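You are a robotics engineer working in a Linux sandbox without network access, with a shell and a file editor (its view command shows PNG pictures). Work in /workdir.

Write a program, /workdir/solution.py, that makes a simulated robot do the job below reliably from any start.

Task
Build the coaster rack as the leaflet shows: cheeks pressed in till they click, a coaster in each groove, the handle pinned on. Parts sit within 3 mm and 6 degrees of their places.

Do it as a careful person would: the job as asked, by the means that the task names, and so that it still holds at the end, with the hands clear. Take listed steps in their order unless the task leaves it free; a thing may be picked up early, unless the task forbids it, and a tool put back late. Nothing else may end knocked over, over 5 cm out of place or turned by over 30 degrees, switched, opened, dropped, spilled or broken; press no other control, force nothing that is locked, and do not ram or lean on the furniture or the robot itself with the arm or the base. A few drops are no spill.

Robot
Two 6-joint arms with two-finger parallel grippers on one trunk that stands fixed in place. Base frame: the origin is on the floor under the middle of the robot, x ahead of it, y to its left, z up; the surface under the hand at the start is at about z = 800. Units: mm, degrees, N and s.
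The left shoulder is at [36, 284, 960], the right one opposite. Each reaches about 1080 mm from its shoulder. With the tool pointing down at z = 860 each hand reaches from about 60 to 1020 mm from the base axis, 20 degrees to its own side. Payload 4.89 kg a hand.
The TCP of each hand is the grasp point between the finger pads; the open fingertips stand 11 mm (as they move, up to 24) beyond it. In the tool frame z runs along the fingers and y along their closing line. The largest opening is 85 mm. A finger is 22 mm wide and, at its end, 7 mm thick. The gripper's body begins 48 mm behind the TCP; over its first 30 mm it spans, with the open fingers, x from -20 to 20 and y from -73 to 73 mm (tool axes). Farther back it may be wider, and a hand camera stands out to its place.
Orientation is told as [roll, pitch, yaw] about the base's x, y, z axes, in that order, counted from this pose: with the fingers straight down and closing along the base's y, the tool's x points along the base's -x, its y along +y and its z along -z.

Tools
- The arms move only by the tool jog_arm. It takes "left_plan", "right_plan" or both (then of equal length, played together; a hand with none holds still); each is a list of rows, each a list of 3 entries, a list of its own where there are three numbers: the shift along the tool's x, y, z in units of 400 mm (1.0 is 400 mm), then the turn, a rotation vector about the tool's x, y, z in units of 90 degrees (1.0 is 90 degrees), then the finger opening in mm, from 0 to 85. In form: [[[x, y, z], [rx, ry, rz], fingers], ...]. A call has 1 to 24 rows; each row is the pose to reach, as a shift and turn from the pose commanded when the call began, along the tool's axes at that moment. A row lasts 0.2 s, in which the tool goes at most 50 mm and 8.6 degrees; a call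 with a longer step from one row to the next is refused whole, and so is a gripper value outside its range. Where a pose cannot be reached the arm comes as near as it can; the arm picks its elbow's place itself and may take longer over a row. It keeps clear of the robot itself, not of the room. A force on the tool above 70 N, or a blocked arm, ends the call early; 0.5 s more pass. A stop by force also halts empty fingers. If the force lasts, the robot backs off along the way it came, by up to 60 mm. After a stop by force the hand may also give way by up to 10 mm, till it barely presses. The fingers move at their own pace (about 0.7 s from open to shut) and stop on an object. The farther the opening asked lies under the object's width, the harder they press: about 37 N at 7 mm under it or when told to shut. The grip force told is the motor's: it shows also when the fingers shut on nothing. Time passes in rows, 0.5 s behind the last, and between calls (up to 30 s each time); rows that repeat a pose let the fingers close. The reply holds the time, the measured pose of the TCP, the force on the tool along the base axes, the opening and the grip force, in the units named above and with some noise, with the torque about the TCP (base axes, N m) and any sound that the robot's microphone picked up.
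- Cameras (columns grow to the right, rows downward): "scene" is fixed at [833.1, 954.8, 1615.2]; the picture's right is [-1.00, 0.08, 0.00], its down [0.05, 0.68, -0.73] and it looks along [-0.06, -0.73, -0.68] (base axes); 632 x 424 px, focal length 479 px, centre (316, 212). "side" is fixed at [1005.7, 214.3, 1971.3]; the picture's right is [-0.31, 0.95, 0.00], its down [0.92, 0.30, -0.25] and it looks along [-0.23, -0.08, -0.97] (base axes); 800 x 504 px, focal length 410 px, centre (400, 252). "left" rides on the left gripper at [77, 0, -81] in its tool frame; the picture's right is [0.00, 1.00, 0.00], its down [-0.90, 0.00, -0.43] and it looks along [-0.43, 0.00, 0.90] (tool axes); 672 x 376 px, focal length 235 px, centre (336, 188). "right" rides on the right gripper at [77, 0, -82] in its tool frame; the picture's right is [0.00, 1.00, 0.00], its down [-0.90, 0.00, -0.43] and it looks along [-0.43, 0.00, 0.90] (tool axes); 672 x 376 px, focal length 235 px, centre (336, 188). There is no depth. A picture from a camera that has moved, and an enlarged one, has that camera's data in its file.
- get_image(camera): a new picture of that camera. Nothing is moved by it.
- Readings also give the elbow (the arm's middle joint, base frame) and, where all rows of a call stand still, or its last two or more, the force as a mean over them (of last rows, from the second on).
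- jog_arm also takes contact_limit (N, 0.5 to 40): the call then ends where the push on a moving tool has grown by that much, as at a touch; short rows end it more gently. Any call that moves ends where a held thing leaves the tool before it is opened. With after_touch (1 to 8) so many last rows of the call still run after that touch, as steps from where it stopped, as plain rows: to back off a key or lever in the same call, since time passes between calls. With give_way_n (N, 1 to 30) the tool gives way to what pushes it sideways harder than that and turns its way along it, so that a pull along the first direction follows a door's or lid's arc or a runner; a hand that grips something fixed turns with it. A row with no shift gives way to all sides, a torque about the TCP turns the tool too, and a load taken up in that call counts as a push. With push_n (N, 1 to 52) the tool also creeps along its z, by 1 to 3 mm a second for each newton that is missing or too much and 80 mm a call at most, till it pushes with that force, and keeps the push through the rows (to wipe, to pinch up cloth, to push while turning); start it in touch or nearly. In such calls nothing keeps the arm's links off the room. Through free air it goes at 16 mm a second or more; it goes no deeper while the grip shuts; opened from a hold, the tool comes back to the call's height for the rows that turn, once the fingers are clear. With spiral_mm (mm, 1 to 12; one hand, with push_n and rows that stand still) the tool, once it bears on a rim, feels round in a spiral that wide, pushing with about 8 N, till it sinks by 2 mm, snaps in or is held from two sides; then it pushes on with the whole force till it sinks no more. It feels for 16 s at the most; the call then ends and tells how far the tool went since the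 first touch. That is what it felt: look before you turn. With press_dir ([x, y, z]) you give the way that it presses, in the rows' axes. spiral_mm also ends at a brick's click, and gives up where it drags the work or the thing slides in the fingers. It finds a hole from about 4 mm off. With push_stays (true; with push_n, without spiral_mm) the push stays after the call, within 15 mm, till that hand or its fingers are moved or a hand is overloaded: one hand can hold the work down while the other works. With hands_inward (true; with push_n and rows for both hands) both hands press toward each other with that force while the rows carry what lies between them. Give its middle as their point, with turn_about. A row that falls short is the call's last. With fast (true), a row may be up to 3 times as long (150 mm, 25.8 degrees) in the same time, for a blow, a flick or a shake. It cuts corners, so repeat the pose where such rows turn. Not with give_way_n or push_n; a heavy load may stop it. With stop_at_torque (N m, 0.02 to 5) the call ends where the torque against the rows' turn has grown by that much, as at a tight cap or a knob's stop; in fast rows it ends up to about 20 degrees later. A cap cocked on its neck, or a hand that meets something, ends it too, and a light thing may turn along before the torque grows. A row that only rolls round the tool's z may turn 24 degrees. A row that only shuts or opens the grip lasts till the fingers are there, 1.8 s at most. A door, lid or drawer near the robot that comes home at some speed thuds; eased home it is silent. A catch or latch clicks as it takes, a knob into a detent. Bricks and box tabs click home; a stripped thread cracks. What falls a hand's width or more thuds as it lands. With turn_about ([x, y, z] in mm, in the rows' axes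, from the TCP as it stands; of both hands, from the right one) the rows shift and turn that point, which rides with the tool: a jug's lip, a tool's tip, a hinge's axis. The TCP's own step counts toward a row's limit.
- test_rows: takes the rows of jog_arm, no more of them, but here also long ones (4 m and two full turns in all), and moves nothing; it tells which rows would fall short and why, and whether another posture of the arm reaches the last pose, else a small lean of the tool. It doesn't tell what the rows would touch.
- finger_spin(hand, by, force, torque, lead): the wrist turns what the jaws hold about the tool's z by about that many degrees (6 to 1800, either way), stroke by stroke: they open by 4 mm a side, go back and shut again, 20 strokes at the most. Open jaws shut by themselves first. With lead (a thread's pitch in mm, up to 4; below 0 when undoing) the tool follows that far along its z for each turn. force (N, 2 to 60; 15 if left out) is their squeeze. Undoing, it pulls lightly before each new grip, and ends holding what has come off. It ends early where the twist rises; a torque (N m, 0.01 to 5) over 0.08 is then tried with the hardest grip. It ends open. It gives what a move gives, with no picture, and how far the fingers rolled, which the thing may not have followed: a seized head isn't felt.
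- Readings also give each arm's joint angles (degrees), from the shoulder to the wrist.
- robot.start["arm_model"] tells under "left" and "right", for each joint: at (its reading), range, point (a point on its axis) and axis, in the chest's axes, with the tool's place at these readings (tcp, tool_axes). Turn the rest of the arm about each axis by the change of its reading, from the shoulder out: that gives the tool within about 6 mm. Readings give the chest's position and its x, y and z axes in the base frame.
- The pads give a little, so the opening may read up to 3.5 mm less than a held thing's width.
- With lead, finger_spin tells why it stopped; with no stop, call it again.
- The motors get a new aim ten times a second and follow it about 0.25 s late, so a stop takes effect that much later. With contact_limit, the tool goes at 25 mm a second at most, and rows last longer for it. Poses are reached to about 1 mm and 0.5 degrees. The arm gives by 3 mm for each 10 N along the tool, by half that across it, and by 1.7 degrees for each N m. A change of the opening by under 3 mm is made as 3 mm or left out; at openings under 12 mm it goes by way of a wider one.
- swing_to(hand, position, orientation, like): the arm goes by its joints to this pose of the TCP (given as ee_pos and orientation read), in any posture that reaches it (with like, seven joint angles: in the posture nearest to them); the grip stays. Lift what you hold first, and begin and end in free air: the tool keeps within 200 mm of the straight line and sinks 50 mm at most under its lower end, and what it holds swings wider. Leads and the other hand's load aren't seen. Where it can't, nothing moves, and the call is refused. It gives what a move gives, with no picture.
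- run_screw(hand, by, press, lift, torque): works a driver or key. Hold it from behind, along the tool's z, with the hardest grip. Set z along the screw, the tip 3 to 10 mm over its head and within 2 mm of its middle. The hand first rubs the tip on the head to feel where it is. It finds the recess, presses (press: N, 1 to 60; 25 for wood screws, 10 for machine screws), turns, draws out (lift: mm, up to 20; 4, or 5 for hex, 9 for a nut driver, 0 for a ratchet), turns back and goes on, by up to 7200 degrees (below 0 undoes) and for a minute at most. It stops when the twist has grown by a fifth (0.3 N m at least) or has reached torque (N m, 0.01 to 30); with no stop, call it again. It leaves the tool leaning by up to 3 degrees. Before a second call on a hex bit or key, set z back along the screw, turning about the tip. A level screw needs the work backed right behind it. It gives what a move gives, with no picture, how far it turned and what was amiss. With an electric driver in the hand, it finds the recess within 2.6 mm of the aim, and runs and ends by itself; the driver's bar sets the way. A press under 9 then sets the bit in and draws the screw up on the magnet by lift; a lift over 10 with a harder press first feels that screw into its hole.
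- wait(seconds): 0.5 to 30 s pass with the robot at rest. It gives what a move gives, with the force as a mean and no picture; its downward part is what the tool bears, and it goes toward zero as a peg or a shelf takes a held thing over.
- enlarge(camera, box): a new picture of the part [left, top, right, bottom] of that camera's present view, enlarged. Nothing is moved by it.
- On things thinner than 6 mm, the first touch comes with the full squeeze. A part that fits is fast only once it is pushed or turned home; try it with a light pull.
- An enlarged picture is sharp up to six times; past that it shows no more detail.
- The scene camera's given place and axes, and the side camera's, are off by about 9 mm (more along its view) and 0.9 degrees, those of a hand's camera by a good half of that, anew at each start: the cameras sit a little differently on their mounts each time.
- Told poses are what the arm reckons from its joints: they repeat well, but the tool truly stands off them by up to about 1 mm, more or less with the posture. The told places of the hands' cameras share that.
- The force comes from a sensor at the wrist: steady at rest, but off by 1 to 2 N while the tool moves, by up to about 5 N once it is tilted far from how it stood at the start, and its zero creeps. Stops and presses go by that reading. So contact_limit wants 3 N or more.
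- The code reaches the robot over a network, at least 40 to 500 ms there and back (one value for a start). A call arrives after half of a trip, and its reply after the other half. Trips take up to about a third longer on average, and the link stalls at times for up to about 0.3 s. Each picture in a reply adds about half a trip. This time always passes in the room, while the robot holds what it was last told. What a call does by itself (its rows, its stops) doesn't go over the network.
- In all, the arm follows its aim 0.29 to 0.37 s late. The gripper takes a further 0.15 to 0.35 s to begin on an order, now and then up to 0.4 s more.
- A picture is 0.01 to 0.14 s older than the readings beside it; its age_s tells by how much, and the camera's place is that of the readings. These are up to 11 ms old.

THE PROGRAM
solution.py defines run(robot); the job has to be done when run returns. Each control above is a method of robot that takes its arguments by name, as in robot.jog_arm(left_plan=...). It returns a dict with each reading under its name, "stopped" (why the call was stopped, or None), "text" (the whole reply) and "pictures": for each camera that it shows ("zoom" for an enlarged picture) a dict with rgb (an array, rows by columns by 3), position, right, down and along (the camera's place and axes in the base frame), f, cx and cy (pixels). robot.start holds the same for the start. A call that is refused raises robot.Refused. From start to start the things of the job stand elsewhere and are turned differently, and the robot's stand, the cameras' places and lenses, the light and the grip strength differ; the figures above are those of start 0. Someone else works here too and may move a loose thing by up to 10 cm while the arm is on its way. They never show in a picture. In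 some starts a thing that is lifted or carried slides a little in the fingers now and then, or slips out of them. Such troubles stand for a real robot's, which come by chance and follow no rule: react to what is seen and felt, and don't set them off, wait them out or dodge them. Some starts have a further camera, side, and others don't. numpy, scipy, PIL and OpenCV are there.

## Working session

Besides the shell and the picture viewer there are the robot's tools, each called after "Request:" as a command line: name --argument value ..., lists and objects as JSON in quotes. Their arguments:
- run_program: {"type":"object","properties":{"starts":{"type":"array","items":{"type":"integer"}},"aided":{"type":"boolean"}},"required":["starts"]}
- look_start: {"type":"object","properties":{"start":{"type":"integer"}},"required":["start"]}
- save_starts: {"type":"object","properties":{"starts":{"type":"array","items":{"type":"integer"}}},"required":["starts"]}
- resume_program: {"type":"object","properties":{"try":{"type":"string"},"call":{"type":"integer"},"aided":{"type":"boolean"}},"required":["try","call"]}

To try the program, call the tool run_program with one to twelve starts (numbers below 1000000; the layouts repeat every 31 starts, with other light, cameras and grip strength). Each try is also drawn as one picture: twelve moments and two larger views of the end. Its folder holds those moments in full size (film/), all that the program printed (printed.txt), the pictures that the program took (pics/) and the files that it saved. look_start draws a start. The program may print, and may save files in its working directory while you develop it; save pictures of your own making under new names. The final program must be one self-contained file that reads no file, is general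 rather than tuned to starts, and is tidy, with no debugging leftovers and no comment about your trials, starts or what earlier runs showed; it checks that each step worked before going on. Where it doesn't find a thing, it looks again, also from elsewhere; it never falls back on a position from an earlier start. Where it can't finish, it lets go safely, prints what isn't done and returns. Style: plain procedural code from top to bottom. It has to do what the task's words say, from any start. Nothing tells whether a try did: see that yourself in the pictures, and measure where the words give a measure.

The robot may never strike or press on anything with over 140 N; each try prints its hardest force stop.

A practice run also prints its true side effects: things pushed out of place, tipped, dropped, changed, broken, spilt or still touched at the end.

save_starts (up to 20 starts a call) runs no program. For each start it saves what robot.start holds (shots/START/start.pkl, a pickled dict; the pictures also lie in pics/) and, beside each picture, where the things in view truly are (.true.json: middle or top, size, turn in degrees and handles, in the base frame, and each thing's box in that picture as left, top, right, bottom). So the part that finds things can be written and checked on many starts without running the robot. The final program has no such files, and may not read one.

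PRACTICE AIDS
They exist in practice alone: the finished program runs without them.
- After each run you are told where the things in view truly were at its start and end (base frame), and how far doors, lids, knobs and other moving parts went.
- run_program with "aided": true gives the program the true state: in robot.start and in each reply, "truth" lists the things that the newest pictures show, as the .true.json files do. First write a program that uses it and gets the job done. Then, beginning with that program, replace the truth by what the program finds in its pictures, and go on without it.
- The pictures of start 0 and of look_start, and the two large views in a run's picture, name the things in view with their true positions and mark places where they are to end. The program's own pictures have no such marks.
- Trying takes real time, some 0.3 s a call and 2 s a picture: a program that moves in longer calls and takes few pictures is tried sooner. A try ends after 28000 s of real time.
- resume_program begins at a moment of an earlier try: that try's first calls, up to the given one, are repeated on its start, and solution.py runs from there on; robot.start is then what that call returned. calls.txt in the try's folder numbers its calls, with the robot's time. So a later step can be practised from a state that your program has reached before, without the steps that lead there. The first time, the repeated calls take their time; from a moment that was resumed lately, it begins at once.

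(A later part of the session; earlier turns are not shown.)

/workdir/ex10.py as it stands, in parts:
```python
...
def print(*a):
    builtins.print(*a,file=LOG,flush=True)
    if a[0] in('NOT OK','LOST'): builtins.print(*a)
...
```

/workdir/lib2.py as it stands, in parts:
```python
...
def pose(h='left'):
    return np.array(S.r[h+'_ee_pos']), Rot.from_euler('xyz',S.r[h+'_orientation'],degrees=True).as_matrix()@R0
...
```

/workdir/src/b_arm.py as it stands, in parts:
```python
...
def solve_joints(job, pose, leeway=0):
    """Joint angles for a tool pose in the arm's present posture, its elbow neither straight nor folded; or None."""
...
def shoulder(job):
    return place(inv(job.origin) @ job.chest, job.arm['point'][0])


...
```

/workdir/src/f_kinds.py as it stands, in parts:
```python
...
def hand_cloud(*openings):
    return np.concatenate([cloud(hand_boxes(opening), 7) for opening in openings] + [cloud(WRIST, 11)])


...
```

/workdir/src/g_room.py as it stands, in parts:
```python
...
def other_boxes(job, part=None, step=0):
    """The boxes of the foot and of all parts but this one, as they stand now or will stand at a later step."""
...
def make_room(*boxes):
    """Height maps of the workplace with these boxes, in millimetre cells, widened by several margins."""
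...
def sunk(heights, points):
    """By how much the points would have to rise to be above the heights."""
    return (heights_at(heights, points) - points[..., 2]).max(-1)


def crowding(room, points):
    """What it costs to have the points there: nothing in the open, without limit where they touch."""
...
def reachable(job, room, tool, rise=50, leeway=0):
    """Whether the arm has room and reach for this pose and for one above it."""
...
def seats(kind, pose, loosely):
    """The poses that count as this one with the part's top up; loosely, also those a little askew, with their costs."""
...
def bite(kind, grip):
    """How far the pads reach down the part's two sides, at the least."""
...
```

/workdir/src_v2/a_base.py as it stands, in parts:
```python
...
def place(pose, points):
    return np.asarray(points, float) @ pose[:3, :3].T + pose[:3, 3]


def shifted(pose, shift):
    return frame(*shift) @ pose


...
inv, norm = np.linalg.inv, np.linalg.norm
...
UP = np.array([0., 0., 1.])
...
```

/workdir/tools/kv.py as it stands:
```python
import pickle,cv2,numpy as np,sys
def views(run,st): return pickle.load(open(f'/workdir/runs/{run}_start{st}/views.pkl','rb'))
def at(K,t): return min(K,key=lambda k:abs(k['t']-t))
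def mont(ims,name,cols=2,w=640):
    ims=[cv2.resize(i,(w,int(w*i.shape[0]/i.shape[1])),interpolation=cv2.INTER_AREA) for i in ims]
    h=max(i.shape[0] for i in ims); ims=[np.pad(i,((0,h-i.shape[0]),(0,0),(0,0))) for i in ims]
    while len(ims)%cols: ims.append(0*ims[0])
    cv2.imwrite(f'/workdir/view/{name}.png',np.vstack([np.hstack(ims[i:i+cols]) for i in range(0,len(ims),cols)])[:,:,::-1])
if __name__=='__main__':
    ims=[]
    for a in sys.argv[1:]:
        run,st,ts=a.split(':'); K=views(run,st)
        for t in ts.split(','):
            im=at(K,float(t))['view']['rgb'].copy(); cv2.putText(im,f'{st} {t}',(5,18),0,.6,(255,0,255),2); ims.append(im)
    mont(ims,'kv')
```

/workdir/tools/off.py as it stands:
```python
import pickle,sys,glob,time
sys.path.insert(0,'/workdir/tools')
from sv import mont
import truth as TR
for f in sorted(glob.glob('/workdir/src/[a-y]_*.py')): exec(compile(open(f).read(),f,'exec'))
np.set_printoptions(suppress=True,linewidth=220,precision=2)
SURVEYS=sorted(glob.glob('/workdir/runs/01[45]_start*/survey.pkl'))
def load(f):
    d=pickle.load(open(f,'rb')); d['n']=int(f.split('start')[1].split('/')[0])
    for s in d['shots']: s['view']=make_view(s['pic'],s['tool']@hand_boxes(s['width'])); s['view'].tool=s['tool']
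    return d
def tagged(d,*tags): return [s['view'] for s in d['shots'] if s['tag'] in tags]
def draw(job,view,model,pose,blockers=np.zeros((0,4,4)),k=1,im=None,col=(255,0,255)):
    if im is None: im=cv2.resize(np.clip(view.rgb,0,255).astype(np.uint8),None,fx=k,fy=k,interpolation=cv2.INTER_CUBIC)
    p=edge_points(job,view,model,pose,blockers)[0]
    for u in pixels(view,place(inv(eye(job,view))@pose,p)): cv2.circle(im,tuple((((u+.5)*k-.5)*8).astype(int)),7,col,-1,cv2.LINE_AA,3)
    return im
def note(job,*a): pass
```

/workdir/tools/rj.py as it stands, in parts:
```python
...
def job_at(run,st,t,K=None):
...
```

```bash
cd /workdir; cat src/j_* src/z_*
```

```text
# ---------------------------------------------------------------- building

def take(job, part, plan):
    """Grips the part as planned, after a last look from just above it; tells whether it is held."""
    kind, part.sure = part.kind, False
    hover = raised(job, plan.tool @ frame(z=-25), plan.tool[2, 3] + 54)
    if not travel(job, hover, plan.opening):
        note(job, 'NO TRAVEL')  #DEV
        return False
    view = snap(job, corners_of(kind, part.pose), 10)
    blockers = np.concatenate([FIXTURES, other_boxes(job, part)])
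    pose, support = fit(job, [view], kind.shape, part.pose, [1.5, 1.5, .6, .7, .7, 1.5], (3, 2, 1.5, 1, .7), blockers)
    note(job, 'hover', kind.name, untwist(inv(part.pose) @ pose), round(support, 2), told(job, part, pose))  #DEV
    if support < .6:
        return False
    tool, part.pose = pose @ inv(part.pose) @ plan.tool @ frame(y=-job.skew), pose
    jog(job, [tool @ frame(z=-25), tool @ frame(z=-8)], step=5, hold=0, contact_limit=6) and jog(job, [tool], step=2.5, contact_limit=5)
    short = gap(measured(job), tool)[0]
    if short < max(2, bite(kind, plan.grip) / 3) and -4 < set_fingers(job, 0) - kind.width < 8:
        job.held, job.grip = part, inv(measured(job)) @ tool @ frame(y=job.skew) @ plan.grip
        note(job, 'took', kind.name, job.reading['left_gripper_width'], job.reading['left_grip_force'], untwist(inv(tool) @ measured(job)))  #DEV
        return plan.goal is not None or measure_grip(job, part) is not None
    note(job, 'MISSED', kind.name, short, job.reading['left_gripper_width'])  #DEV
    set_fingers(job, plan.opening)
    jog(job, [tool @ frame(z=-25), hover], step=10, free=True)
    return False


def sight_rack(job, view, goal, blockers):
    """The goal as this picture shows the rack to stand."""
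    rack = combined([(FOOT, FOOT_HOME)] + [(part.kind.shape, part.goal) for part in job.parts if part.done and part.kind is not COASTER_KIND])
    blockers = [FIXTURES, blockers] + [part.pose @ part.kind.shape.boxes for part in job.parts if part.done and part.kind is COASTER_KIND]
    shift, support = fit(job, [view], rack, np.eye(4), [1, 1, .4, .1, .1, .2], (2.5, 2, 1.5, 1, .7), np.concatenate(blockers), frame(*goal[:3, 3]))
    note(job, 'rack', (shift @ goal - goal)[:3, 3], round(support, 2))  #DEV
    return shift @ goal if support > .35 else goal


def corner_in(job, goal, grip, sides):
    """Finds the mortise with one corner of the tilted cheek, draws that into the mortise's corner and rights the cheek."""
    corner = frame(*np.multiply(sides, (6, 16)), -72)

    def tool(along, height, share):
        tilt = frame(*np.multiply(sides, along), 11 + height, 0, 7 * share * sides[0], -3 * share * sides[1])
        return goal @ corner @ tilt @ inv(corner) @ inv(grip)

    if not jog(job, [tool(-2.4, 9, 1), tool(-2.4, 4, 1)], step=4, contact_limit=6):
        return False
    job.aim[job.side] = measured(job)
    jog(job, [tool(-2.4, -5, 1)], step=1.5, hold=0, contact_limit=3.5)
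    depth = (measured(job) - tool(-2.4, 0, 1))[2, 3]
    note(job, 'corner', depth, job.reading['left_wrist_force'])  #DEV
    return jog(job, [tool(-2.4, depth - .7, 1), tool(2.2, depth - .9, 1), tool(2.2, depth - 2.4, .8), tool(1.5, depth - 3.4, .5),
                     tool(.5, depth - 4.4, 0)], step=2, hold=0, contact_limit=12)


FEELERS = ((0, 0), (1.3, 0), (-1.3, 0), (0, 1.6), (0, -1.6), (2.6, 0), (-2.6, 0), (0, 3.2), (0, -3.2))


def insert(job, part):
    """Feels the held part home, trying a little to the sides where it meets a rim; tells whether it is there."""
    kind, way = part.kind, part.goal[:3, :3] @ part.kind.way
    for feeler, sides in zip(FEELERS, itertools.cycle(((1, -1), (-1, -1), (1, 1), (-1, 1)))):
        looked = measure_grip(job, part, part.goal[None, :3, 3])
        if looked is None or not well_held(job, part):
            return False
        view, grip = looked
        goal = sight_rack(job, view, part.goal, measured(job) @ grip @ kind.shape.boxes) @ frame(*feeler @ kind.sideways)
        tool, job.aim[job.side] = goal @ inv(grip), measured(job)
        if kind is CHEEK_KIND:
            lined = corner_in(job, goal, grip, sides)
        elif lined := jog(job, [shifted(tool, way * (6 - kind.lead))], step=4, contact_limit=6):
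            job.aim[job.side] = measured(job)
            jog(job, [shifted(tool, way * (7 - kind.lead))], hold=0)
        if lined:
            jog(job, [shifted(tool, way * 5)], step=2.2, hold=0, contact_limit=5)
        short = (tool - measured(job))[:3, 3] @ way
        note(job, 'fed', kind.name, feeler, 'short', round(short, 1), untwist(inv(tool) @ measured(job)), job.reading['left_wrist_force'])  #DEV
        if not holding(job, part) or short < 5:
            return True
        jog(job, [shifted(tool, -way * kind.lead)], step=6)
    part.goal = None
    return False


def well_held(job, part):
    """Whether the part sits deep enough in the fingers, and so that the hand has room at its goal."""
    grip = frame(y=-job.grip[1, 3]) @ job.grip
    return (part.goal is not None and bite(part.kind, grip) >= part.kind.bite
            and suits(job, part.kind, make_room(other_boxes(job, part)), part.goal, grip, 3))


def press(job, depth):
    """Pushes straight down by so much more, and eases off again; tells whether something clicked."""
    start = job.aim[job.side]
    jog(job, [shifted(start, -UP * depth)], step=1)
    jog(job, [shifted(measured(job), UP * .5)], step=4)
    note(job, 'pressed', job.heard, (measured(job) - start)[:3, 3])  #DEV
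    return 'snap' in job.heard or 'click' in job.heard


def press_on_top(job, part):
    """Presses a cheek that stands in its mortise with the shut fingers, harder each time, till it clicks."""
    top = part.pose @ frame(z=72 + finger_reach(0))
    top = frame(*top[:3, 3], 90) @ DOWN
    for depth in (9, 13):
        if not part.clicked and travel(job, shifted(top, UP * 25), 0):
            jog(job, [shifted(top, -UP * 6)], step=3, hold=0, contact_limit=5)
            part.clicked = press(job, depth)
    jog(job, [shifted(top, UP * 40)], 26, free=True)
    part.sure = False


def check_placed(job, part):
    """Looks at a part that was just let go at its goal."""
    view = snap(job, corners_of(part.kind, part.goal), 25)
    goal = sight_rack(job, view, part.goal, part.goal @ part.kind.shape.boxes)
    blockers = np.concatenate([FIXTURES, other_boxes(job, part)])
    pose, support = fit(job, [view], part.kind.shape, goal, [2, 2, .4, .5, .7, .7], (4, 3, 2, 1.5, 1, .7), blockers)
    part.pose, part.sure = part.goal @ inv(goal) @ pose, support > .5
    note(job, 'placed', part.kind.name, untwist(inv(goal) @ pose), round(support, 2), told(job, part, part.pose))  #DEV


def centre_in_groove(job, part):
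    """Slides the held coaster along its groove till it stands in the middle."""
    for _ in range(2):
        check_placed(job, part)
        miss = (part.goal - part.pose)[1, 3]
        if not part.sure or abs(miss) < 1:
            return
        start = job.aim[job.side]
        jog(job, [shifted(start, (0, 0, 2)), shifted(start, (0, miss, 2)), shifted(start, (0, miss, .5))], step=2)


def goal_reached(job, part, within):
    """The free goal that the part sits at, or None."""
    for goal, twin in itertools.product(free_goals(job, part), part.kind.twins):
        distance, angle = gap(part.pose @ twin, goal)
        if distance < within and angle < 2 * within:
            return goal
    return None


def move_aside(job, part, dearest):
    """Sets a loose part on a free spot, if there is one from where it costs less than that to take it."""
    for _ in range(12):
        if job.held:
            put_aside(job, part)
            if not job.held:
                return
            continue
        if not part.sure:
            locate(job, part)
        plan = plan_hold(job, part.kind, part.pose, make_room(other_boxes(job, part)))
        spot = plan and free_spot(job, part, plan.tool @ plan.grip, plan.grip)
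        if spot is None or spot.plan.cost > dearest:
            return
        note(job, 'loose plan', part.kind.name, plan.cost, untwist(inv(plan.grip)), plan.opening)  #DEV
        take(job, part, plan)
    if job.held:
        raise Stuck(f'a {part.kind.name} could not be moved aside')


def clear_the_way(job):
    """Moves aside the loose parts that would be hard to take at their turn."""
    for part in job.parts:
        if not part.kind.stands and part.pose is not None:
            now, later = make_room(other_boxes(job, part)), make_room(other_boxes(job, part, part.step))
            plans = plan_hold(job, part.kind, part.pose, now), plan_hold(job, part.kind, part.pose, later, part.goals)
            cost_now, cost_later = (plan.cost if plan else 99 for plan in plans)
            note(job, 'hemmed?', part.kind.name, round(cost_now, 1), round(cost_later, 1))  #DEV
            if cost_later > max(cost_now + 4, 11):
                move_aside(job, part, cost_later - 4)
            part.sure = False


def fit_part(job, part):
    """Brings one part home and makes sure that it sits there."""
    kind, within, job.heard, job.headroom = part.kind, 2.3, '', 0
    for _ in range(30):
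        if job.held and not well_held(job, part):
            put_aside(job, part)
        elif job.held:
            if carry(job, part, led_up(kind, part.goal)) and insert(job, part):
                if kind is CHEEK_KIND:
                    part.clicked = press(job, 9)
                if kind is COASTER_KIND:
                    centre_in_groove(job, part)
                let_go(job, part)
                check_placed(job, part)
        elif not part.sure:
            locate(job, part)
        elif (goal := goal_reached(job, part, within)) is None:
            room = make_room(other_boxes(job, part))
            plan = plan_hold(job, kind, part.pose, room, free_goals(job, part)) or plan_hold(job, kind, part.pose, room)
            note(job, 'plan', kind.name, plan and (round(plan.cost, 1), untwist(inv(plan.grip)), plan.opening, plan.goal is not None and plan.goal[0, 3]))  #DEV
            if plan:
                part.goal = plan.goal
                take(job, part, plan)
            elif within < 3:
                within, part.sure = 3, False
            else:
                raise Stuck(f'a {kind.name} lies where the fingers cannot get at it')
        elif kind is CHEEK_KIND and not part.clicked:
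            press_on_top(job, part)
            if not part.clicked:
                raise Stuck('a cheek did not click')
        else:
            part.goal, part.done = goal, True
            return
    raise Stuck(f'a {kind.name} would not go home')


BENCH_HEIGHT = 800


def begin(robot):
    start = robot.start
    job = SimpleNamespace(robot=robot, reading=start, side='left', origin=np.eye(4), lens=np.eye(4), held=None, heard='', skew=0, headroom=0,
                          arm=start['arm_model']['left'], chest=frame(*start['chest position']), parts=make_parts(),
                          wide=make_view(start['pictures']['left']), opening={'left': 85, 'right': 85})
    job.chest[:3, :3] = np.transpose(start['chest axes'])
    job.aim = {side: measured(job, side) for side in job.opening}
    job.mount = inv(job.aim['left']) @ job.wide.camera
    return job


def run(robot):
    job = begin(robot)
    try:
        jog(job, [lifted(job.aim['right'], 1180), frame(160, -230, 1180) @ DOWN], side='right')
        jog(job, [lifted(job.aim['left'], 1130)], free=True)
        find_kit(job)
        views = calibrate(job)
        for part in job.parts:
            if part.pose is None:
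                part.pose = next(iter(spot(job, part, views)), None)
        for part in job.parts:
            if part.pose is not None and not part.sure:
                look_closely(job, part)
        for part in job.parts:
            if part.step in (0, 2):
                clear_the_way(job)
            fit_part(job, part)
    except (Stuck, robot.Refused) as trouble:
        print(f'Stopped: {trouble}. Not fitted:', ', '.join(part.kind.name for part in job.parts if not part.done))
        if job.held:
            set_down(job, 180)
            let_go(job, job.held)
    finally:  #DEV
        dump(job)  #DEV
    jog(job, [lifted(job.aim['left'], 230)])
import pickle  #DEV
np.set_printoptions(suppress=True, linewidth=250, precision=1)  #DEV
np.set_printoptions(legacy='1.25')  #DEV
LOG = open('log.txt', 'w'); KEPT = []  #DEV
def note(job, *a): print('%6.1f' % job.reading['t'], *[round(float(x), 2) if isinstance(x, (float, np.floating)) else x for x in a], file=LOG, flush=True)  #DEV
def keep(job, view): KEPT.append(dict(view=dict(vars(view), rgb=view.rgb.astype(np.uint8)), t=job.reading['t'], origin=job.origin, lens=job.lens, tool=measured(job), grip=getattr(job, 'grip', None), held=job.held and job.held.step, truth=job.reading.get('truth'), poses=[p.pose for p in job.parts], done=[p.done for p in job.parts], joints=job.reading['left_joint angles']))  #DEV
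def dump(job): pickle.dump(KEPT, open('views.pkl', 'wb')); pickle.dump(dict(job.robot.start), open('start.pkl', 'wb'))  #DEV
def told(job, part, pose):  #DEV
    c = place(pose, [18 if part.kind is PIN_KIND else 0, 0, 0]); yaw = np.degrees(np.arctan2(pose[1, 0], pose[0, 0])); tilt = np.degrees(np.arccos(min(1, abs(pose[2, :3]).max())))  #DEV
    s = '@%s y%.0f t%.0f' % (c.round(1), yaw, tilt); th = [t for t in job.reading.get('truth') or [] if t['name'].endswith(part.kind.name) and t['name'].startswith(('rack', 'oiled', 'tusk'))]  #DEV
    if not th: return s  #DEV
    t = min(th, key=lambda t: norm(place(inv(job.origin), t['centre']) - c)); ky = np.degrees(np.arctan2(job.origin[1, 0], job.origin[0, 0]))  #DEV
    return s + ' TRUE d%s y%.0f t%d' % (place(inv(job.origin), t['centre']) - c, (t['yaw'] - ky + 180) % 360 - 180, t['tilt'])  #DEV
```

```bash
cd /workdir; cat src/c_* ; cat tools/rj.py tools/ed.py t17.py t18.py
```

```text
# ---------------------------------------------------------------- shapes

def box(x0, x1, y0, y1, z0, z1):
    """A box, as the matrix that maps the cube from -1 to 1 onto it."""
    return frame((x0 + x1) / 2, (y0 + y1) / 2, (z0 + z1) / 2) @ np.diag(
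        [abs(x1 - x0) / 2, abs(y1 - y0) / 2, abs(z1 - z0) / 2, 1])


CORNERS = np.array(list(itertools.product((-1, 1), repeat=3)))


def cloud(boxes, spacing):
    """Points all over the faces of the boxes."""
    points = []
    for cube in boxes:
        counts = np.ceil(2 * norm(cube[:3, :3], axis=0) / spacing).astype(int) + 1
        grid = np.array(list(itertools.product(*[np.linspace(-1, 1, count) for count in counts])))
        points.append(place(cube, grid[abs(grid).max(1) == 1]))
    return np.concatenate(points)


def rectangle(u, v, half_u, half_v):
    return [(u - half_u, v - half_v), (u + half_u, v - half_v), (u + half_u, v + half_v), (u - half_u, v + half_v)]


def mirrored(half):
    return half + [(-u, v) for u, v in half[::-1]]


def prism_edges(outline, axis, half):
    """Edges of an anticlockwise outline drawn out along an axis: two ends and two face normals each."""
    along, edges = np.eye(3)[axis], []
    corners = np.insert(np.array(outline, float), axis, 0, axis=1)
    sides = np.diff(outline, axis=0, append=outline[:1])
    normals = np.insert(sides[:, ::-1] * [1, -1] / norm(sides, axis=1)[:, None], axis, 0, axis=1)
    for i in range(len(outline)):
        j = (i + 1) % len(outline)
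        for out in (along, -along):
            edges.append([corners[i] + half * out, corners[j] + half * out, normals[i], out])
        if sides[i, 0] * sides[j, 1] > sides[i, 1] * sides[j, 0]:
            edges.append([corners[j] - half * along, corners[j] + half * along, normals[i], normals[j]])
    return edges


def hole_edges(outline, axis, level):
    corners = np.insert(np.array(outline, float), axis, level, axis=1)
    out = np.eye(3)[axis] * np.sign(level)
    return [[a, b, out, out] for a, b in zip(corners, np.roll(corners, 1, axis=0))]


def bar_edges(profile, axis):
    """Edges of a bar along an axis whose oblong section follows a profile of (place, half width, half depth)."""
    profile = np.array([(profile[0][0], 0, 0), *profile, (profile[-1][0], 0, 0)], float)
    steps, edges = np.diff(profile, axis=0), []
    faces = []
    for side in (1, 2):
        normals = np.zeros_like(steps)
        normals[:, 0], normals[:, side] = -steps[:, side], steps[:, 0] + 1e-9
        faces.append(normals / norm(normals, axis=1)[:, None])
        for i in range(1, len(steps)):
            before, after = faces[-1][i - 1:i + 1]
            if before @ after < .99:
                flip = [1, 1, -1] if side == 1 else [1, -1, 1]
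                edges += [np.array([profile[i], profile[i] * flip, before, after]) * [1, s, s] for s in (1, -1)]
    for i, signs in itertools.product(range(len(steps)), itertools.product((1, -1), repeat=2)):
        if faces[0][i] @ faces[1][i] < .9:
            edges.append(np.array([profile[i], profile[i + 1], faces[0][i], faces[1][i]]) * [1, *signs])
    return list(np.roll(edges, axis, axis=2))


def shape(edges, boxes):
    return SimpleNamespace(edges=np.array(edges, float), boxes=np.array(boxes))


def combined(members):
    """One shape out of several (shape, pose)."""
    edges = [np.concatenate([place(pose, one.edges[:, :2]), one.edges[:, 2:] @ pose[:3, :3].T], axis=1)
             for one, pose in members]
    return shape(np.concatenate(edges), np.concatenate([pose @ one.boxes for one, pose in members]))


# The parts, each about its middle; the pin about the middle of its head, with its tip toward +x.
FOOT = shape(
    prism_edges(mirrored([(95, -10), (95, 10), (51.5, 10), (51.5, -2), (38.5, -2), (38.5, 10),
                          (21.5, 10), (21.5, -2), (8.5, -2), (8.5, 10)]), 1, 28)
    + hole_edges(rectangle(79, 0, 6.3, 16.3), 2, 10) + hole_edges(rectangle(-79, 0, 6.3, 16.3), 2, 10),
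    [box(-95, 95, -28, 28, -10, -2)] + [box(a, b, -28, 28, -3, 10) for a, b in
                                        ((-95, -51.5), (-38.5, -21.5), (-8.5, 8.5), (21.5, 38.5), (51.5, 95))])
CHEEK = shape(
    bar_edges([(-72, 6, 16), (-61, 6, 16), (-61, 6, 28), (39, 6, 28), (39, 6, 12), (70, 6, 12), (72, 4, 10)], 2)
    + hole_edges(rectangle(0, 55.6, 4.5, 4.5), 0, 6) + hole_edges(rectangle(0, 55.6, 4.5, 4.5), 0, -6),
    [box(-6, 6, -28, 28, -61, 39), box(-6, 6, -12, 12, 38, 70), box(-4, 4, -10, 10, 69, 72),
     box(-6, 6, -16, 16, -72, -60)])
COASTER = shape(prism_edges(rectangle(0, 0, 47.5, 47.5), 0, 6), [box(-6, 6, -47.5, 47.5, -47.5, 47.5)])
HANDLE = shape(
    prism_edges(rectangle(0, 0, 95, 22), 2, 6)
    + [edge for x in (-79, 79) for z in (-6, 6) for edge in hole_edges(rectangle(x, 0, 6.5, 12.5), 2, z)],
    [box(-72.5, 72.5, -22, 22, -6, 6)] + [cube for side in (-1, 1) for cube in (
        box(side * 85.5, side * 95, -22, 22, -6, 6), box(-95, 95, side * 12.5, side * 22, -6, 6))])
PIN = shape(
    bar_edges([(-7.5, 7, 7), (-6.5, 8, 8), (6.5, 8, 8), (7.5, 7, 7), (7.5, 4, 4), (41.5, 4, 4), (43.5, 2.3, 2.3)], 0),
    [box(-6.5, 6.5, -8, 8, -8, 8), box(-7.5, 7.5, -7, 7, -7, 7), box(7, 41.5, -4, 4, -4, 4)])

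# The kit as it is delivered, in the frame of its board: x toward the cheeks, y toward the back, z from the bench.
FOOT_HOME = frame(0, -28, 19)
CHEEK_HOMES = [frame(x, 0, 84) for x in (156, 204)]
COASTER_HOMES = [frame(x, 0, 59.5) for x in (-161, -197, -233, -269)]
KIT = combined([(FOOT, FOOT_HOME)] + [(CHEEK, home) for home in CHEEK_HOMES]
               + [(COASTER, home) for home in COASTER_HOMES])
FIXTURES = np.array(
    [box(-300, 300, -92, 92, 0, 9), box(138, 222, -27, 27, 9, 23), box(-286, -143, -30, 30, 9, 23)]
    + [box(side * 62, side * 104, -65, 9, 9, 17) for side in (-1, 1)]
    + [box(x - 4, x + 4, 40, 87, 9, 16) for x in (-50, 50)]
    + [box(x - 5, x + 5, y - 11, y + 11, 9, 13) for x, y in ((254, 40), (278, -40))])


def finger_reach(opening):
    """How far the fingertips stand beyond the TCP."""
    return np.interp(opening, [24, 44, 55, 70, 85], [24, 22.5, 20, 16.5, 11])


def hand_boxes(opening):
    half, tip = opening / 2, finger_reach(opening)
    links = np.interp(opening, [0, 85], [58, 73])
    boxes = [box(-20, 20, -38, 38, -80, -48)]
    for side in (-1, 1):
        boxes += [box(-11, 11, side * half, side * (half + 7), tip - 38, tip),
                  box(-9, 9, side * (half + 6), side * (half + 13), tip - 40, tip - 6),
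                  box(-17, 17, side * (half + 3), side * (half + 13.5), tip - 60, tip - 38),
                  box(-14, 14, side * (half + 13), side * (half + 31), tip - 60, tip - 45),
                  box(-20, 20, side * 12, side * max(half + 31, (half + 31 + links) / 2), -62, tip - 60),
                  box(-20, 20, side * 12, side * links, -88, -62)]
    return np.array(boxes)


WRIST = np.array([box(-42, 42, -42, 42, -190, -78), box(40, 100, -18, 18, -120, -76), box(-60, -36, -15, 15, -125, -80)])
import glob,pickle,sys
sys.path.insert(0,'/workdir/tools')
exec(''.join(open(f).read() for f in sorted(glob.glob('/workdir/src/[a-y]_*.py'))))
from kv import views,at,mont
np.set_printoptions(suppress=True,linewidth=200,precision=1,legacy='1.25')
def note(job,*a): print('   ',*a)
def keep(*a): pass
def told(job,part,pose): return str(untwist(pose))
def vw(k): return SimpleNamespace(**dict(k['view'],rgb=k['view']['rgb'].astype(np.float32)))
def job_at(run,st,t,K=None):
    K=K or views(run,st); k=at(K,t)
    import os
    f=f'/workdir/runs/{run}_start{st}/start.pkl'
    start=pickle.load(open(f if os.path.exists(f) else f'/workdir/shots/{st%31}/start.pkl','rb'))
    job=begin(SimpleNamespace(start=start)); job.origin,job.lens=k['origin'],k['lens']
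    T=job.origin@k['tool']; y,p,r=Rotation.from_matrix((T@inv(DOWN))[:3,:3]).as_euler('ZYX',degrees=True)
    job.reading=dict(start); job.reading.update({'left_joint angles':k['joints'],'left_ee_pos':T[:3,3],'left_orientation':[r,p,y]})
    job.aim['left']=k['tool']; job.grip=k['grip']
    for p,pose,done in zip(job.parts,k['poses'],k['done']):
        p.pose,p.done,p.sure=pose,done,True
        if done: p.goal=min(p.goals,key=lambda g:gap(g,pose)[0])
    job.held=None if k['held'] is None else job.parts[k['held']]
    job.k=k; job.K=K
    return job
def draw(job,view,model,pose,col=(255,0,255),blockers=NOTHING,im=None):
    im=view.rgb.astype(np.uint8).copy() if im is None else im
    pts=edge_points(job,view,model,pose,blockers)[0]
    for u,v in pixels(view,place(inv(eye(job,view))@pose,pts)): cv2.circle(im,(int(round(u*16)),int(round(v*16))),16,col,-1,cv2.LINE_AA,4)
    return im
def sub(p,old,new,cnt=1):
    p='/workdir/src/'+[f for f in __import__('os').listdir('/workdir/src') if f.startswith(p)][0]
    s=open(p).read()
    assert old in s,(p,old)
    open(p,'w').write(s.replace(old,new,cnt))
def cut(p,a,b,new):
    p='/workdir/src/'+[f for f in __import__('os').listdir('/workdir/src') if f.startswith(p)][0]
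    s=open(p).read(); i=s.index(a); j=s.index(b,i) if b else len(s)
    open(p,'w').write(s[:i]+new+s[j:])
exec(open('t7.py').read().split("if __name__")[0])
import collections
job=make_job(int(sys.argv[1])); p=job.parts[6]; kind=p.kind; room=make_room(other_boxes(job,p))
print(untwist(p.pose), shoulder(job))
for seat,sc in seats(kind,p.pose,True):
    C=collections.Counter()
    for h in kind.holds:
        tool=seat@h.pose
        c=crowding(room,place(tool,hand_cloud(h.opening,kind.width)))
        if c==np.inf: C['hit']+=1; continue
        if bite(kind,inv(tool)@p.pose)<kind.bite: C['bite']+=1; continue
        if solve_joints(job,tool) is None: C['ik']+=1; continue
        if solve_joints(job,shifted(tool,UP*50)) is None: C['ik50']+=1; continue
        if not reachable(job,room,tool): C['arm']+=1; continue
        C['ok']+=1
    print(Rotation.from_matrix(seat[:3,:3]).as_euler('ZYX',degrees=True),dict(C))
exec(open('tools/rj.py').read())
job=job_at('023',21,664.8); p=job.parts[7]; kind=p.kind
room=make_room(other_boxes(job,p))
for g in (free_goals(job,p),()):
    plan=plan_hold(job,kind,p.pose,room,g); print(plan and (plan.cost,untwist(inv(plan.grip)),plan.tool[:3,2]))
print(free_spot(job,p,plan.tool@plan.grip,plan.grip) is None)
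job=job_at('023',9,537.9); p=job.parts[5]; kind=p.kind; p.pose=frame(-14.8,-30.5,64.5)
room=make_room(other_boxes(job,p))
for g in (free_goals(job,p),()):
    plan=plan_hold(job,kind,p.pose,room,g); print(plan and (plan.cost,untwist(inv(plan.grip)),plan.opening))
```

```bash
cd /workdir; for s in 3 21 28; do echo "== $s"; ./L 024 $s | grep -a 'closely\|hemmed\|plan\|spot\|calibrated' | grep -av 'plan c' | cut -c1-150; done
```

```text
== 3
 38.8 calibrated [-0.2 6.2 1.8 0 0.1 0.2] 0.79 [1.9 3.1 7.5 -0.5 -0.1 0 ] 10
 51.5 closely handle @[-201.7 111.4 11.2] y6 t10 TRUE d[2.3 2.2 -1 ] y6 t10 0.74
 65.7 closely pin @[281 106.4 6.6] y-10 t7 TRUE d[3.6 0.2 -1.4] y170 t90 0.94
 71.1 closely pin @[197.4 82.6 15.1] y104 t10 TRUE d[3.1 1.4 -1.9] y-76 t10 0.9
 71.1 hemmed? handle 10.4 8.3
 71.1 hemmed? pin 3.8 5.3
 71.1 hemmed? pin 5.0 2.4
 197.8 hemmed? handle 10.4 8.3
 197.8 hemmed? pin 3.8 5.3
 197.8 hemmed? pin 0.8 2.4
 388.0 spot coaster (10.2, ([-240 , 50 , 56.5, 0 , 0 , 90 ]), 0)
 497.5 closely handle @[-201 112.9 7.3] y6 t10 TRUE d[1.7 0.8 2.9] y6 t10 0.66
 497.5 plan handle None
 509.1 closely handle @[-201.1 112.8 7.5] y-174 t10 TRUE d[1.8 0.8 2.7] y6 t10 0.69
 509.1 plan handle None
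== 21
 45.1 calibrated [6.8 -5.1 -0.2 0 0 0.1] 0.87 [1.8 -5.7 -2.6 0.1 -0.5 0 ] 10
 58.0 closely handle @[203.2 65.3 17.4] y1 t6 TRUE d[0.1 -1.5 -0.2] y1 t6 0.92
 65.5 closely pin @[146.6 -111.2 10.4] y-51 t19 TRUE d[0.5 -0.9 0.8] y129 t19 0.87
 74.6 closely pin @[351.2 10.3 7 ] y-117 t7 TRUE d[0.1 -0.7 0.2] y63 t7 0.9
 74.6 hemmed? handle 5.3 4.9
 74.6 hemmed? pin 99 99
 74.6 hemmed? pin 0.0 2.5
 227.8 hemmed? handle 4.4 4.9
 227.8 hemmed? pin 99 99
 227.8 hemmed? pin 0.0 2.5
 485.4 spot coaster (10.2, ([-240 , 50 , 56.5, 0 , 0 , 90 ]), 0)
 635.6 closely handle @[203.2 65.4 17.2] y1 t6 TRUE d[0.1 -1.5 -0.1] y1 t6 0.88
 635.6 plan handle (4.9, ([38 , 0 , 19.5, -180 , 0 , 0 ]), 55, 0.0)
 691.8 plan handle (0.0, ([0 , 0 , 11.5, 0 , 180 , 0 ]), 55, 0.0)
 736.8 closely pin @[146.6 -111.9 10.7] y-50 t19 TRUE d[0.4 -1.1 0.5] y130 t19 0.84
 736.8 plan pin None
 746.4 closely pin @[146.6 -112.2 11.9] y-50 t19 TRUE d[0.5 -0.8 -0.8] y130 t19 0.89
 746.4 plan pin None
== 28
 39.2 calibrated [-3.4 9.5 0 0 0 0 ] 0.86 [0.9 -0.4 -0.4 -0.7 0.4 -0.1] 10
 49.3 closely handle @[26.9 83.1 22.2] y-3 t0 TRUE d[0.1 -0.5 -0.2] y177 t0 0.87
 56.6 closely pin @[230.2 -16.6 15.9] y-89 t7 TRUE d[-0.2 -0.7 0.1] y91 t7 0.91
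 63.2 closely pin @[328.4 38.9 6.6] y-98 t6 TRUE d[0.6 -1.1 0.4] y82 t7 0.85
 63.2 hemmed? handle 1.4 4.5
 63.2 hemmed? pin 99 99
 63.2 hemmed? pin 0.7 3.2
 188.7 hemmed? handle 1.4 4.5
 188.7 hemmed? pin 99 99
 188.7 hemmed? pin 0.7 3.4
 495.5 closely handle @[27 83.1 21.8] y-3 t0 TRUE d[0.1 -0.5 0.2] y177 t0 0.92
 495.5 plan handle (4.4, ([55 , 0 , 11.5, -180 , 0 , 0 ]), 55, 0.0)
 546.3 closely pin @[230.3 -16.7 16.5] y-89 t7 TRUE d[0.4 -1.3 -0.5] y91 t7 0.88
 546.3 plan pin None
 553.6 closely pin @[230.3 -16.7 15.8] y-89 t7 TRUE d[0.3 -1.3 0.2] y91 t7 0.91
 553.6 plan pin None
```

```bash
cd /workdir; cat tools/kv.py; cat t7.py t15.py
```

```text
import pickle,cv2,numpy as np,sys
def views(run,st): return pickle.load(open(f'/workdir/runs/{run}_start{st}/views.pkl','rb'))
def at(K,t): return min(K,key=lambda k:abs(k['t']-t))
def mont(ims,name,cols=2,w=640):
    ims=[cv2.resize(i,(w,int(w*i.shape[0]/i.shape[1])),interpolation=cv2.INTER_AREA) for i in ims]
    h=max(i.shape[0] for i in ims); ims=[np.pad(i,((0,h-i.shape[0]),(0,0),(0,0))) for i in ims]
    while len(ims)%cols: ims.append(0*ims[0])
    cv2.imwrite(f'/workdir/view/{name}.png',np.vstack([np.hstack(ims[i:i+cols]) for i in range(0,len(ims),cols)])[:,:,::-1])
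if __name__=='__main__':
    ims=[]
    for a in sys.argv[1:]:
        run,st,ts=a.split(':'); K=views(run,st)
        for t in ts.split(','):
            im=at(K,float(t))['view']['rgb'].copy(); cv2.putText(im,f'{st} {t}',(5,18),0,.6,(255,0,255),2); ims.append(im)
    mont(ims,'kv')
exec(open('tools/off.py').read())
def true_pose(t,K,kind,ground):
    c=place(inv(K),t['centre']); yaw=t['yaw']-np.degrees(np.arctan2(K[1,0],K[0,0]))
    P=frame(*c,yaw)
    if kind is PIN_KIND: P=P@frame(-PINOFF)
    tl=t['tilt'] if t['tilt']<45 else 7
    c=[]
    for pi,ro in itertools.product(np.arange(-14,28,1.),np.arange(-36,36.1,1.5)):
        if abs(np.degrees(np.arccos(np.cos(np.radians(pi))*np.cos(np.radians(ro))))-tl)<.9: c.append(resting(kind,ground,P,([pi],[ro])))
    return min(c,key=lambda p:place(p,kind.cloud.mean(0))[2])
PINOFF=18
def make_job(i):
    st=pickle.load(open(f'shots/{i}/start.pkl','rb')); R,c,yaw=TR.board(i); K=frame(*c,yaw)
    job=SimpleNamespace(reading=st,side='left',arm=st['arm_model']['left'],chest=frame(*st['chest position']),origin=K,parts=make_parts(),lens=np.eye(4))
    th=TR.things(i); ground=make_room()[0]
    loose=[t for t in th if t['name']=='rack handle']+[t for t in th if t['name']=='tusk pin']
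    for p,t in zip(job.parts[6:],loose): p.pose=true_pose(t,K,p.kind,ground); p.truth=t
    return job
if __name__=='__main__':
    job=make_job(0); print(job.parts[7].truth)
    for i in range(31):
        job=make_job(i)
        print(i,*[(round(place(p.pose,[PINOFF*(p.kind is PIN_KIND),0,0])[2]-p.truth['centre'][2]+800,1).item(),round(np.degrees(np.arccos(p.pose[2,2]))),p.truth['tilt']) for p in job.parts[6:]])
exec(open('t7.py').read().split("if __name__")[0])
def show(plan,kind):
    if plan is None: return 'NONE'
    hold=inv(plan.grip); tip=place(hold,[0,0,finger_reach(kind.width)]); 
    return '%.1f[%d,%d,%d t%d b%d]'%(plan.cost,*tip.round(),round(np.degrees(np.arccos(min(1,-plan.tool[2,2])))),bite(kind,plan.grip))
def one(i):
    job=make_job(i); out=[]; t=time.time()
    for step in (0,2):
      if step==2:
        for p in job.parts[:2]: p.pose,p.done=p.goals[0],True
      for p in job.parts[6:]:
        now,late=make_room(other_boxes(job,p)),make_room(other_boxes(job,p,p.step))
        a,b=plan_hold(job,p.kind,p.pose,now),plan_hold(job,p.kind,p.pose,late,p.goals)
        ca,cb=(q.cost if q else 99 for q in (a,b))
        if cb>max(ca+4,11):
            s=free_spot(job,p,a.tool@a.grip,a.grip)
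            out.append('%d%s %s>%s'%(step,p.kind.name[0],show(a,p.kind),s and '(%d,%d,%d l%d)%.0f'%(*s.pose[:3,3],s.lift,s.plan.cost)))
            if s: p.pose=s.pose
        elif step==2: out.append('%s%.0f'%(p.kind.name[0],cb))
    return '%2d %s %.0fs'%(i,' '.join(out),time.time()-t)
if __name__=='__main__':
    with multiprocessing.Pool(2) as P:
        for s in P.map(one,range(31)): print(s)
```

```bash
cd /workdir; python3 tools/kv.py 024:3:51,497 024:21:65,736 024:28:56,546
```

```text
(no output)
```

View /workdir/view/kv.png

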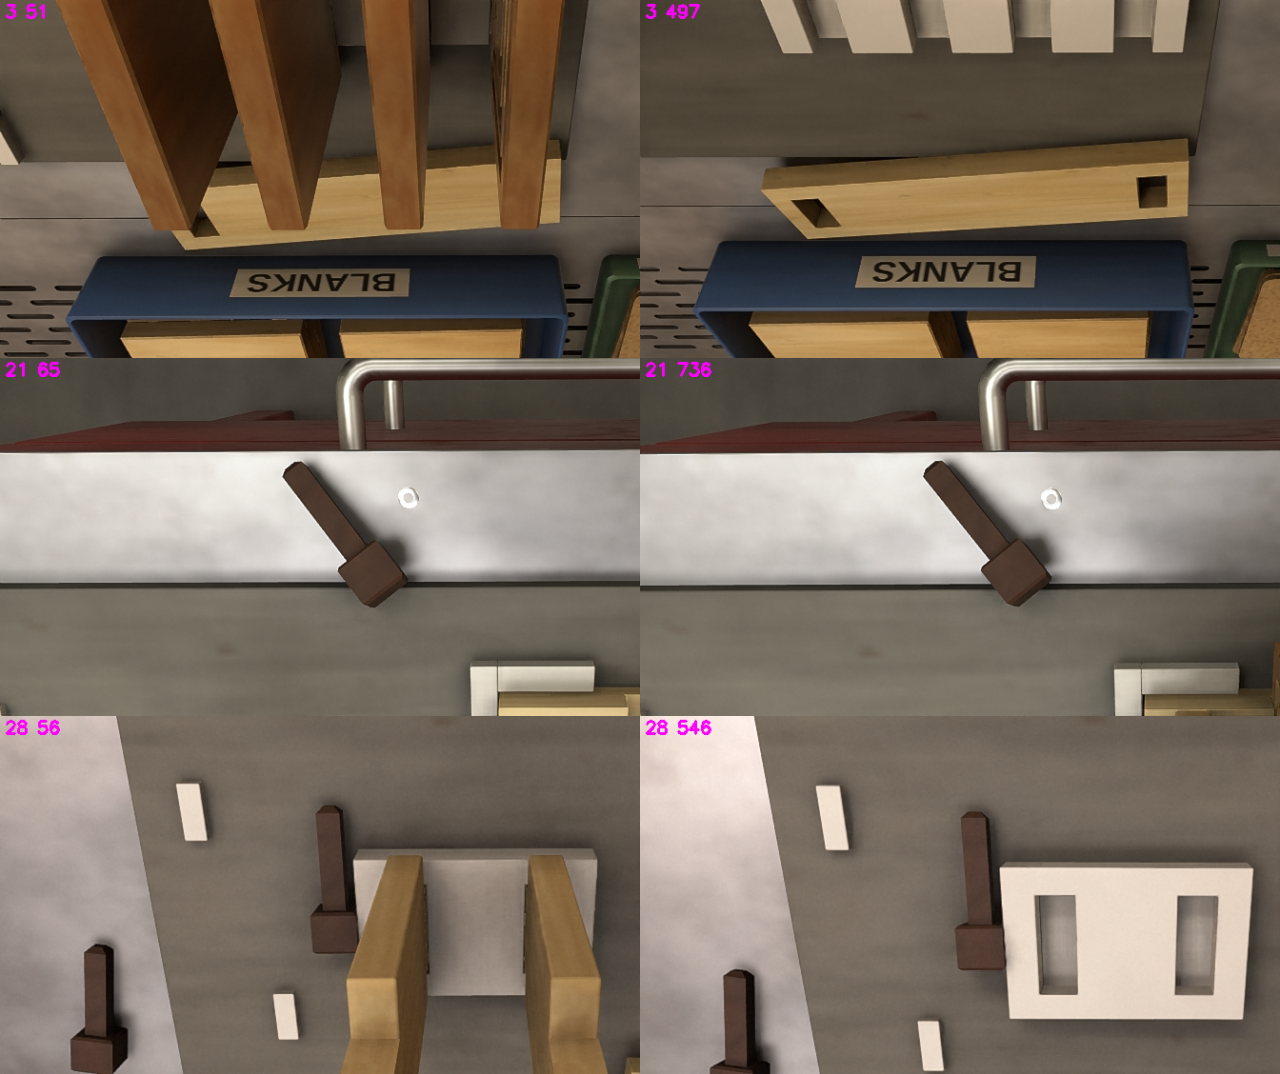

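```bash
cd /workdir; cat > t19.py <<'E'
exec(open('tools/rj.py').read())
import collections
def why(job,p):
    kind=p.kind; room=make_room(other_boxes(job,p))
    print(p.pose[:3,3],Rotation.from_matrix(p.pose[:3,:3]).as_euler('ZYX',degrees=True),'shoulder',shoulder(job),'sunk',sunk(room[0],place(p.pose,kind.cloud)))
    T=collections.Counter()
    for seat,sc in seats(kind,p.pose,True):
        C=collections.Counter()
        for h in kind.holds:
            tool=seat@h.pose
            c=crowding(room,place(tool,hand_cloud(h.opening,kind.width)))
            if c==np.inf: C['hit']+=1; continue
            if bite(kind,inv(tool)@p.pose)<kind.bite: C['bite']+=1; continue
            if solve_joints(job,tool) is None: C['ik']+=1; continue
            if solve_joints(job,shifted(tool,UP*22)) is None: C['ik22']+=1; continue
            if not reachable(job,room,tool,22): C['arm']+=1; continue
            C['ok']+=1
        T+=C
        print('  ',Rotation.from_matrix(seat[:3,:3]).as_euler('ZYX',degrees=True),dict(C))
if __name__=='__main__':
  for st,t,n in ((21,746.4,7),(28,553.6,7),(3,509.1,6)):
    job=job_at('024',st,t); why(job,job.parts[n])
E
python3 t19.py
```

```text
[135.5 -98.5  15.2] [-50.3  14.7  11.9] shoulder [ 104.6 -385.8  160.2] sunk -0.16340146520765408
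   [-50.3  14.7   1.9] {'hit': 168, 'bite': 42, 'ik': 10}
   [-68.8  17.6  -3.3] {'hit': 143, 'bite': 65, 'ik': 12}
   [-32.4  10.3   5.8] {'hit': 168, 'bite': 48, 'ik': 4}
   [-87.7  18.8  -9.2] {'hit': 114, 'ik': 24, 'bite': 82}
   [-15.    5.    8.1] {'hit': 140, 'bite': 80}
[230.1   1.2  18.7] [-89.5   7.   -0.2] shoulder [ 135.5 -799.8  160.2] sunk 13.003304616832303
   [-89.5   7.   -0. ] {'hit': 220}
   [-107.6    6.6   -2.2] {'hit': 220}
   [-71.4   6.8   2.2] {'hit': 220}
   [-125.7    5.5   -4.1] {'hit': 220}
   [-53.3   5.8   4.2] {'hit': 220}
[-201.   112.9    7.3] [  6.    0.9 -10. ] shoulder [   6.7 -333.2  158.2] sunk 4.5027787920827045
   [ 6.   0.9 -7. ] {'hit': 648}
   [ 6.   0.9 -1. ] {'hit': 648}
   [-174.    -0.9    7. ] {'hit': 648}
   [-174.    -0.9    1. ] {'hit': 648}
```

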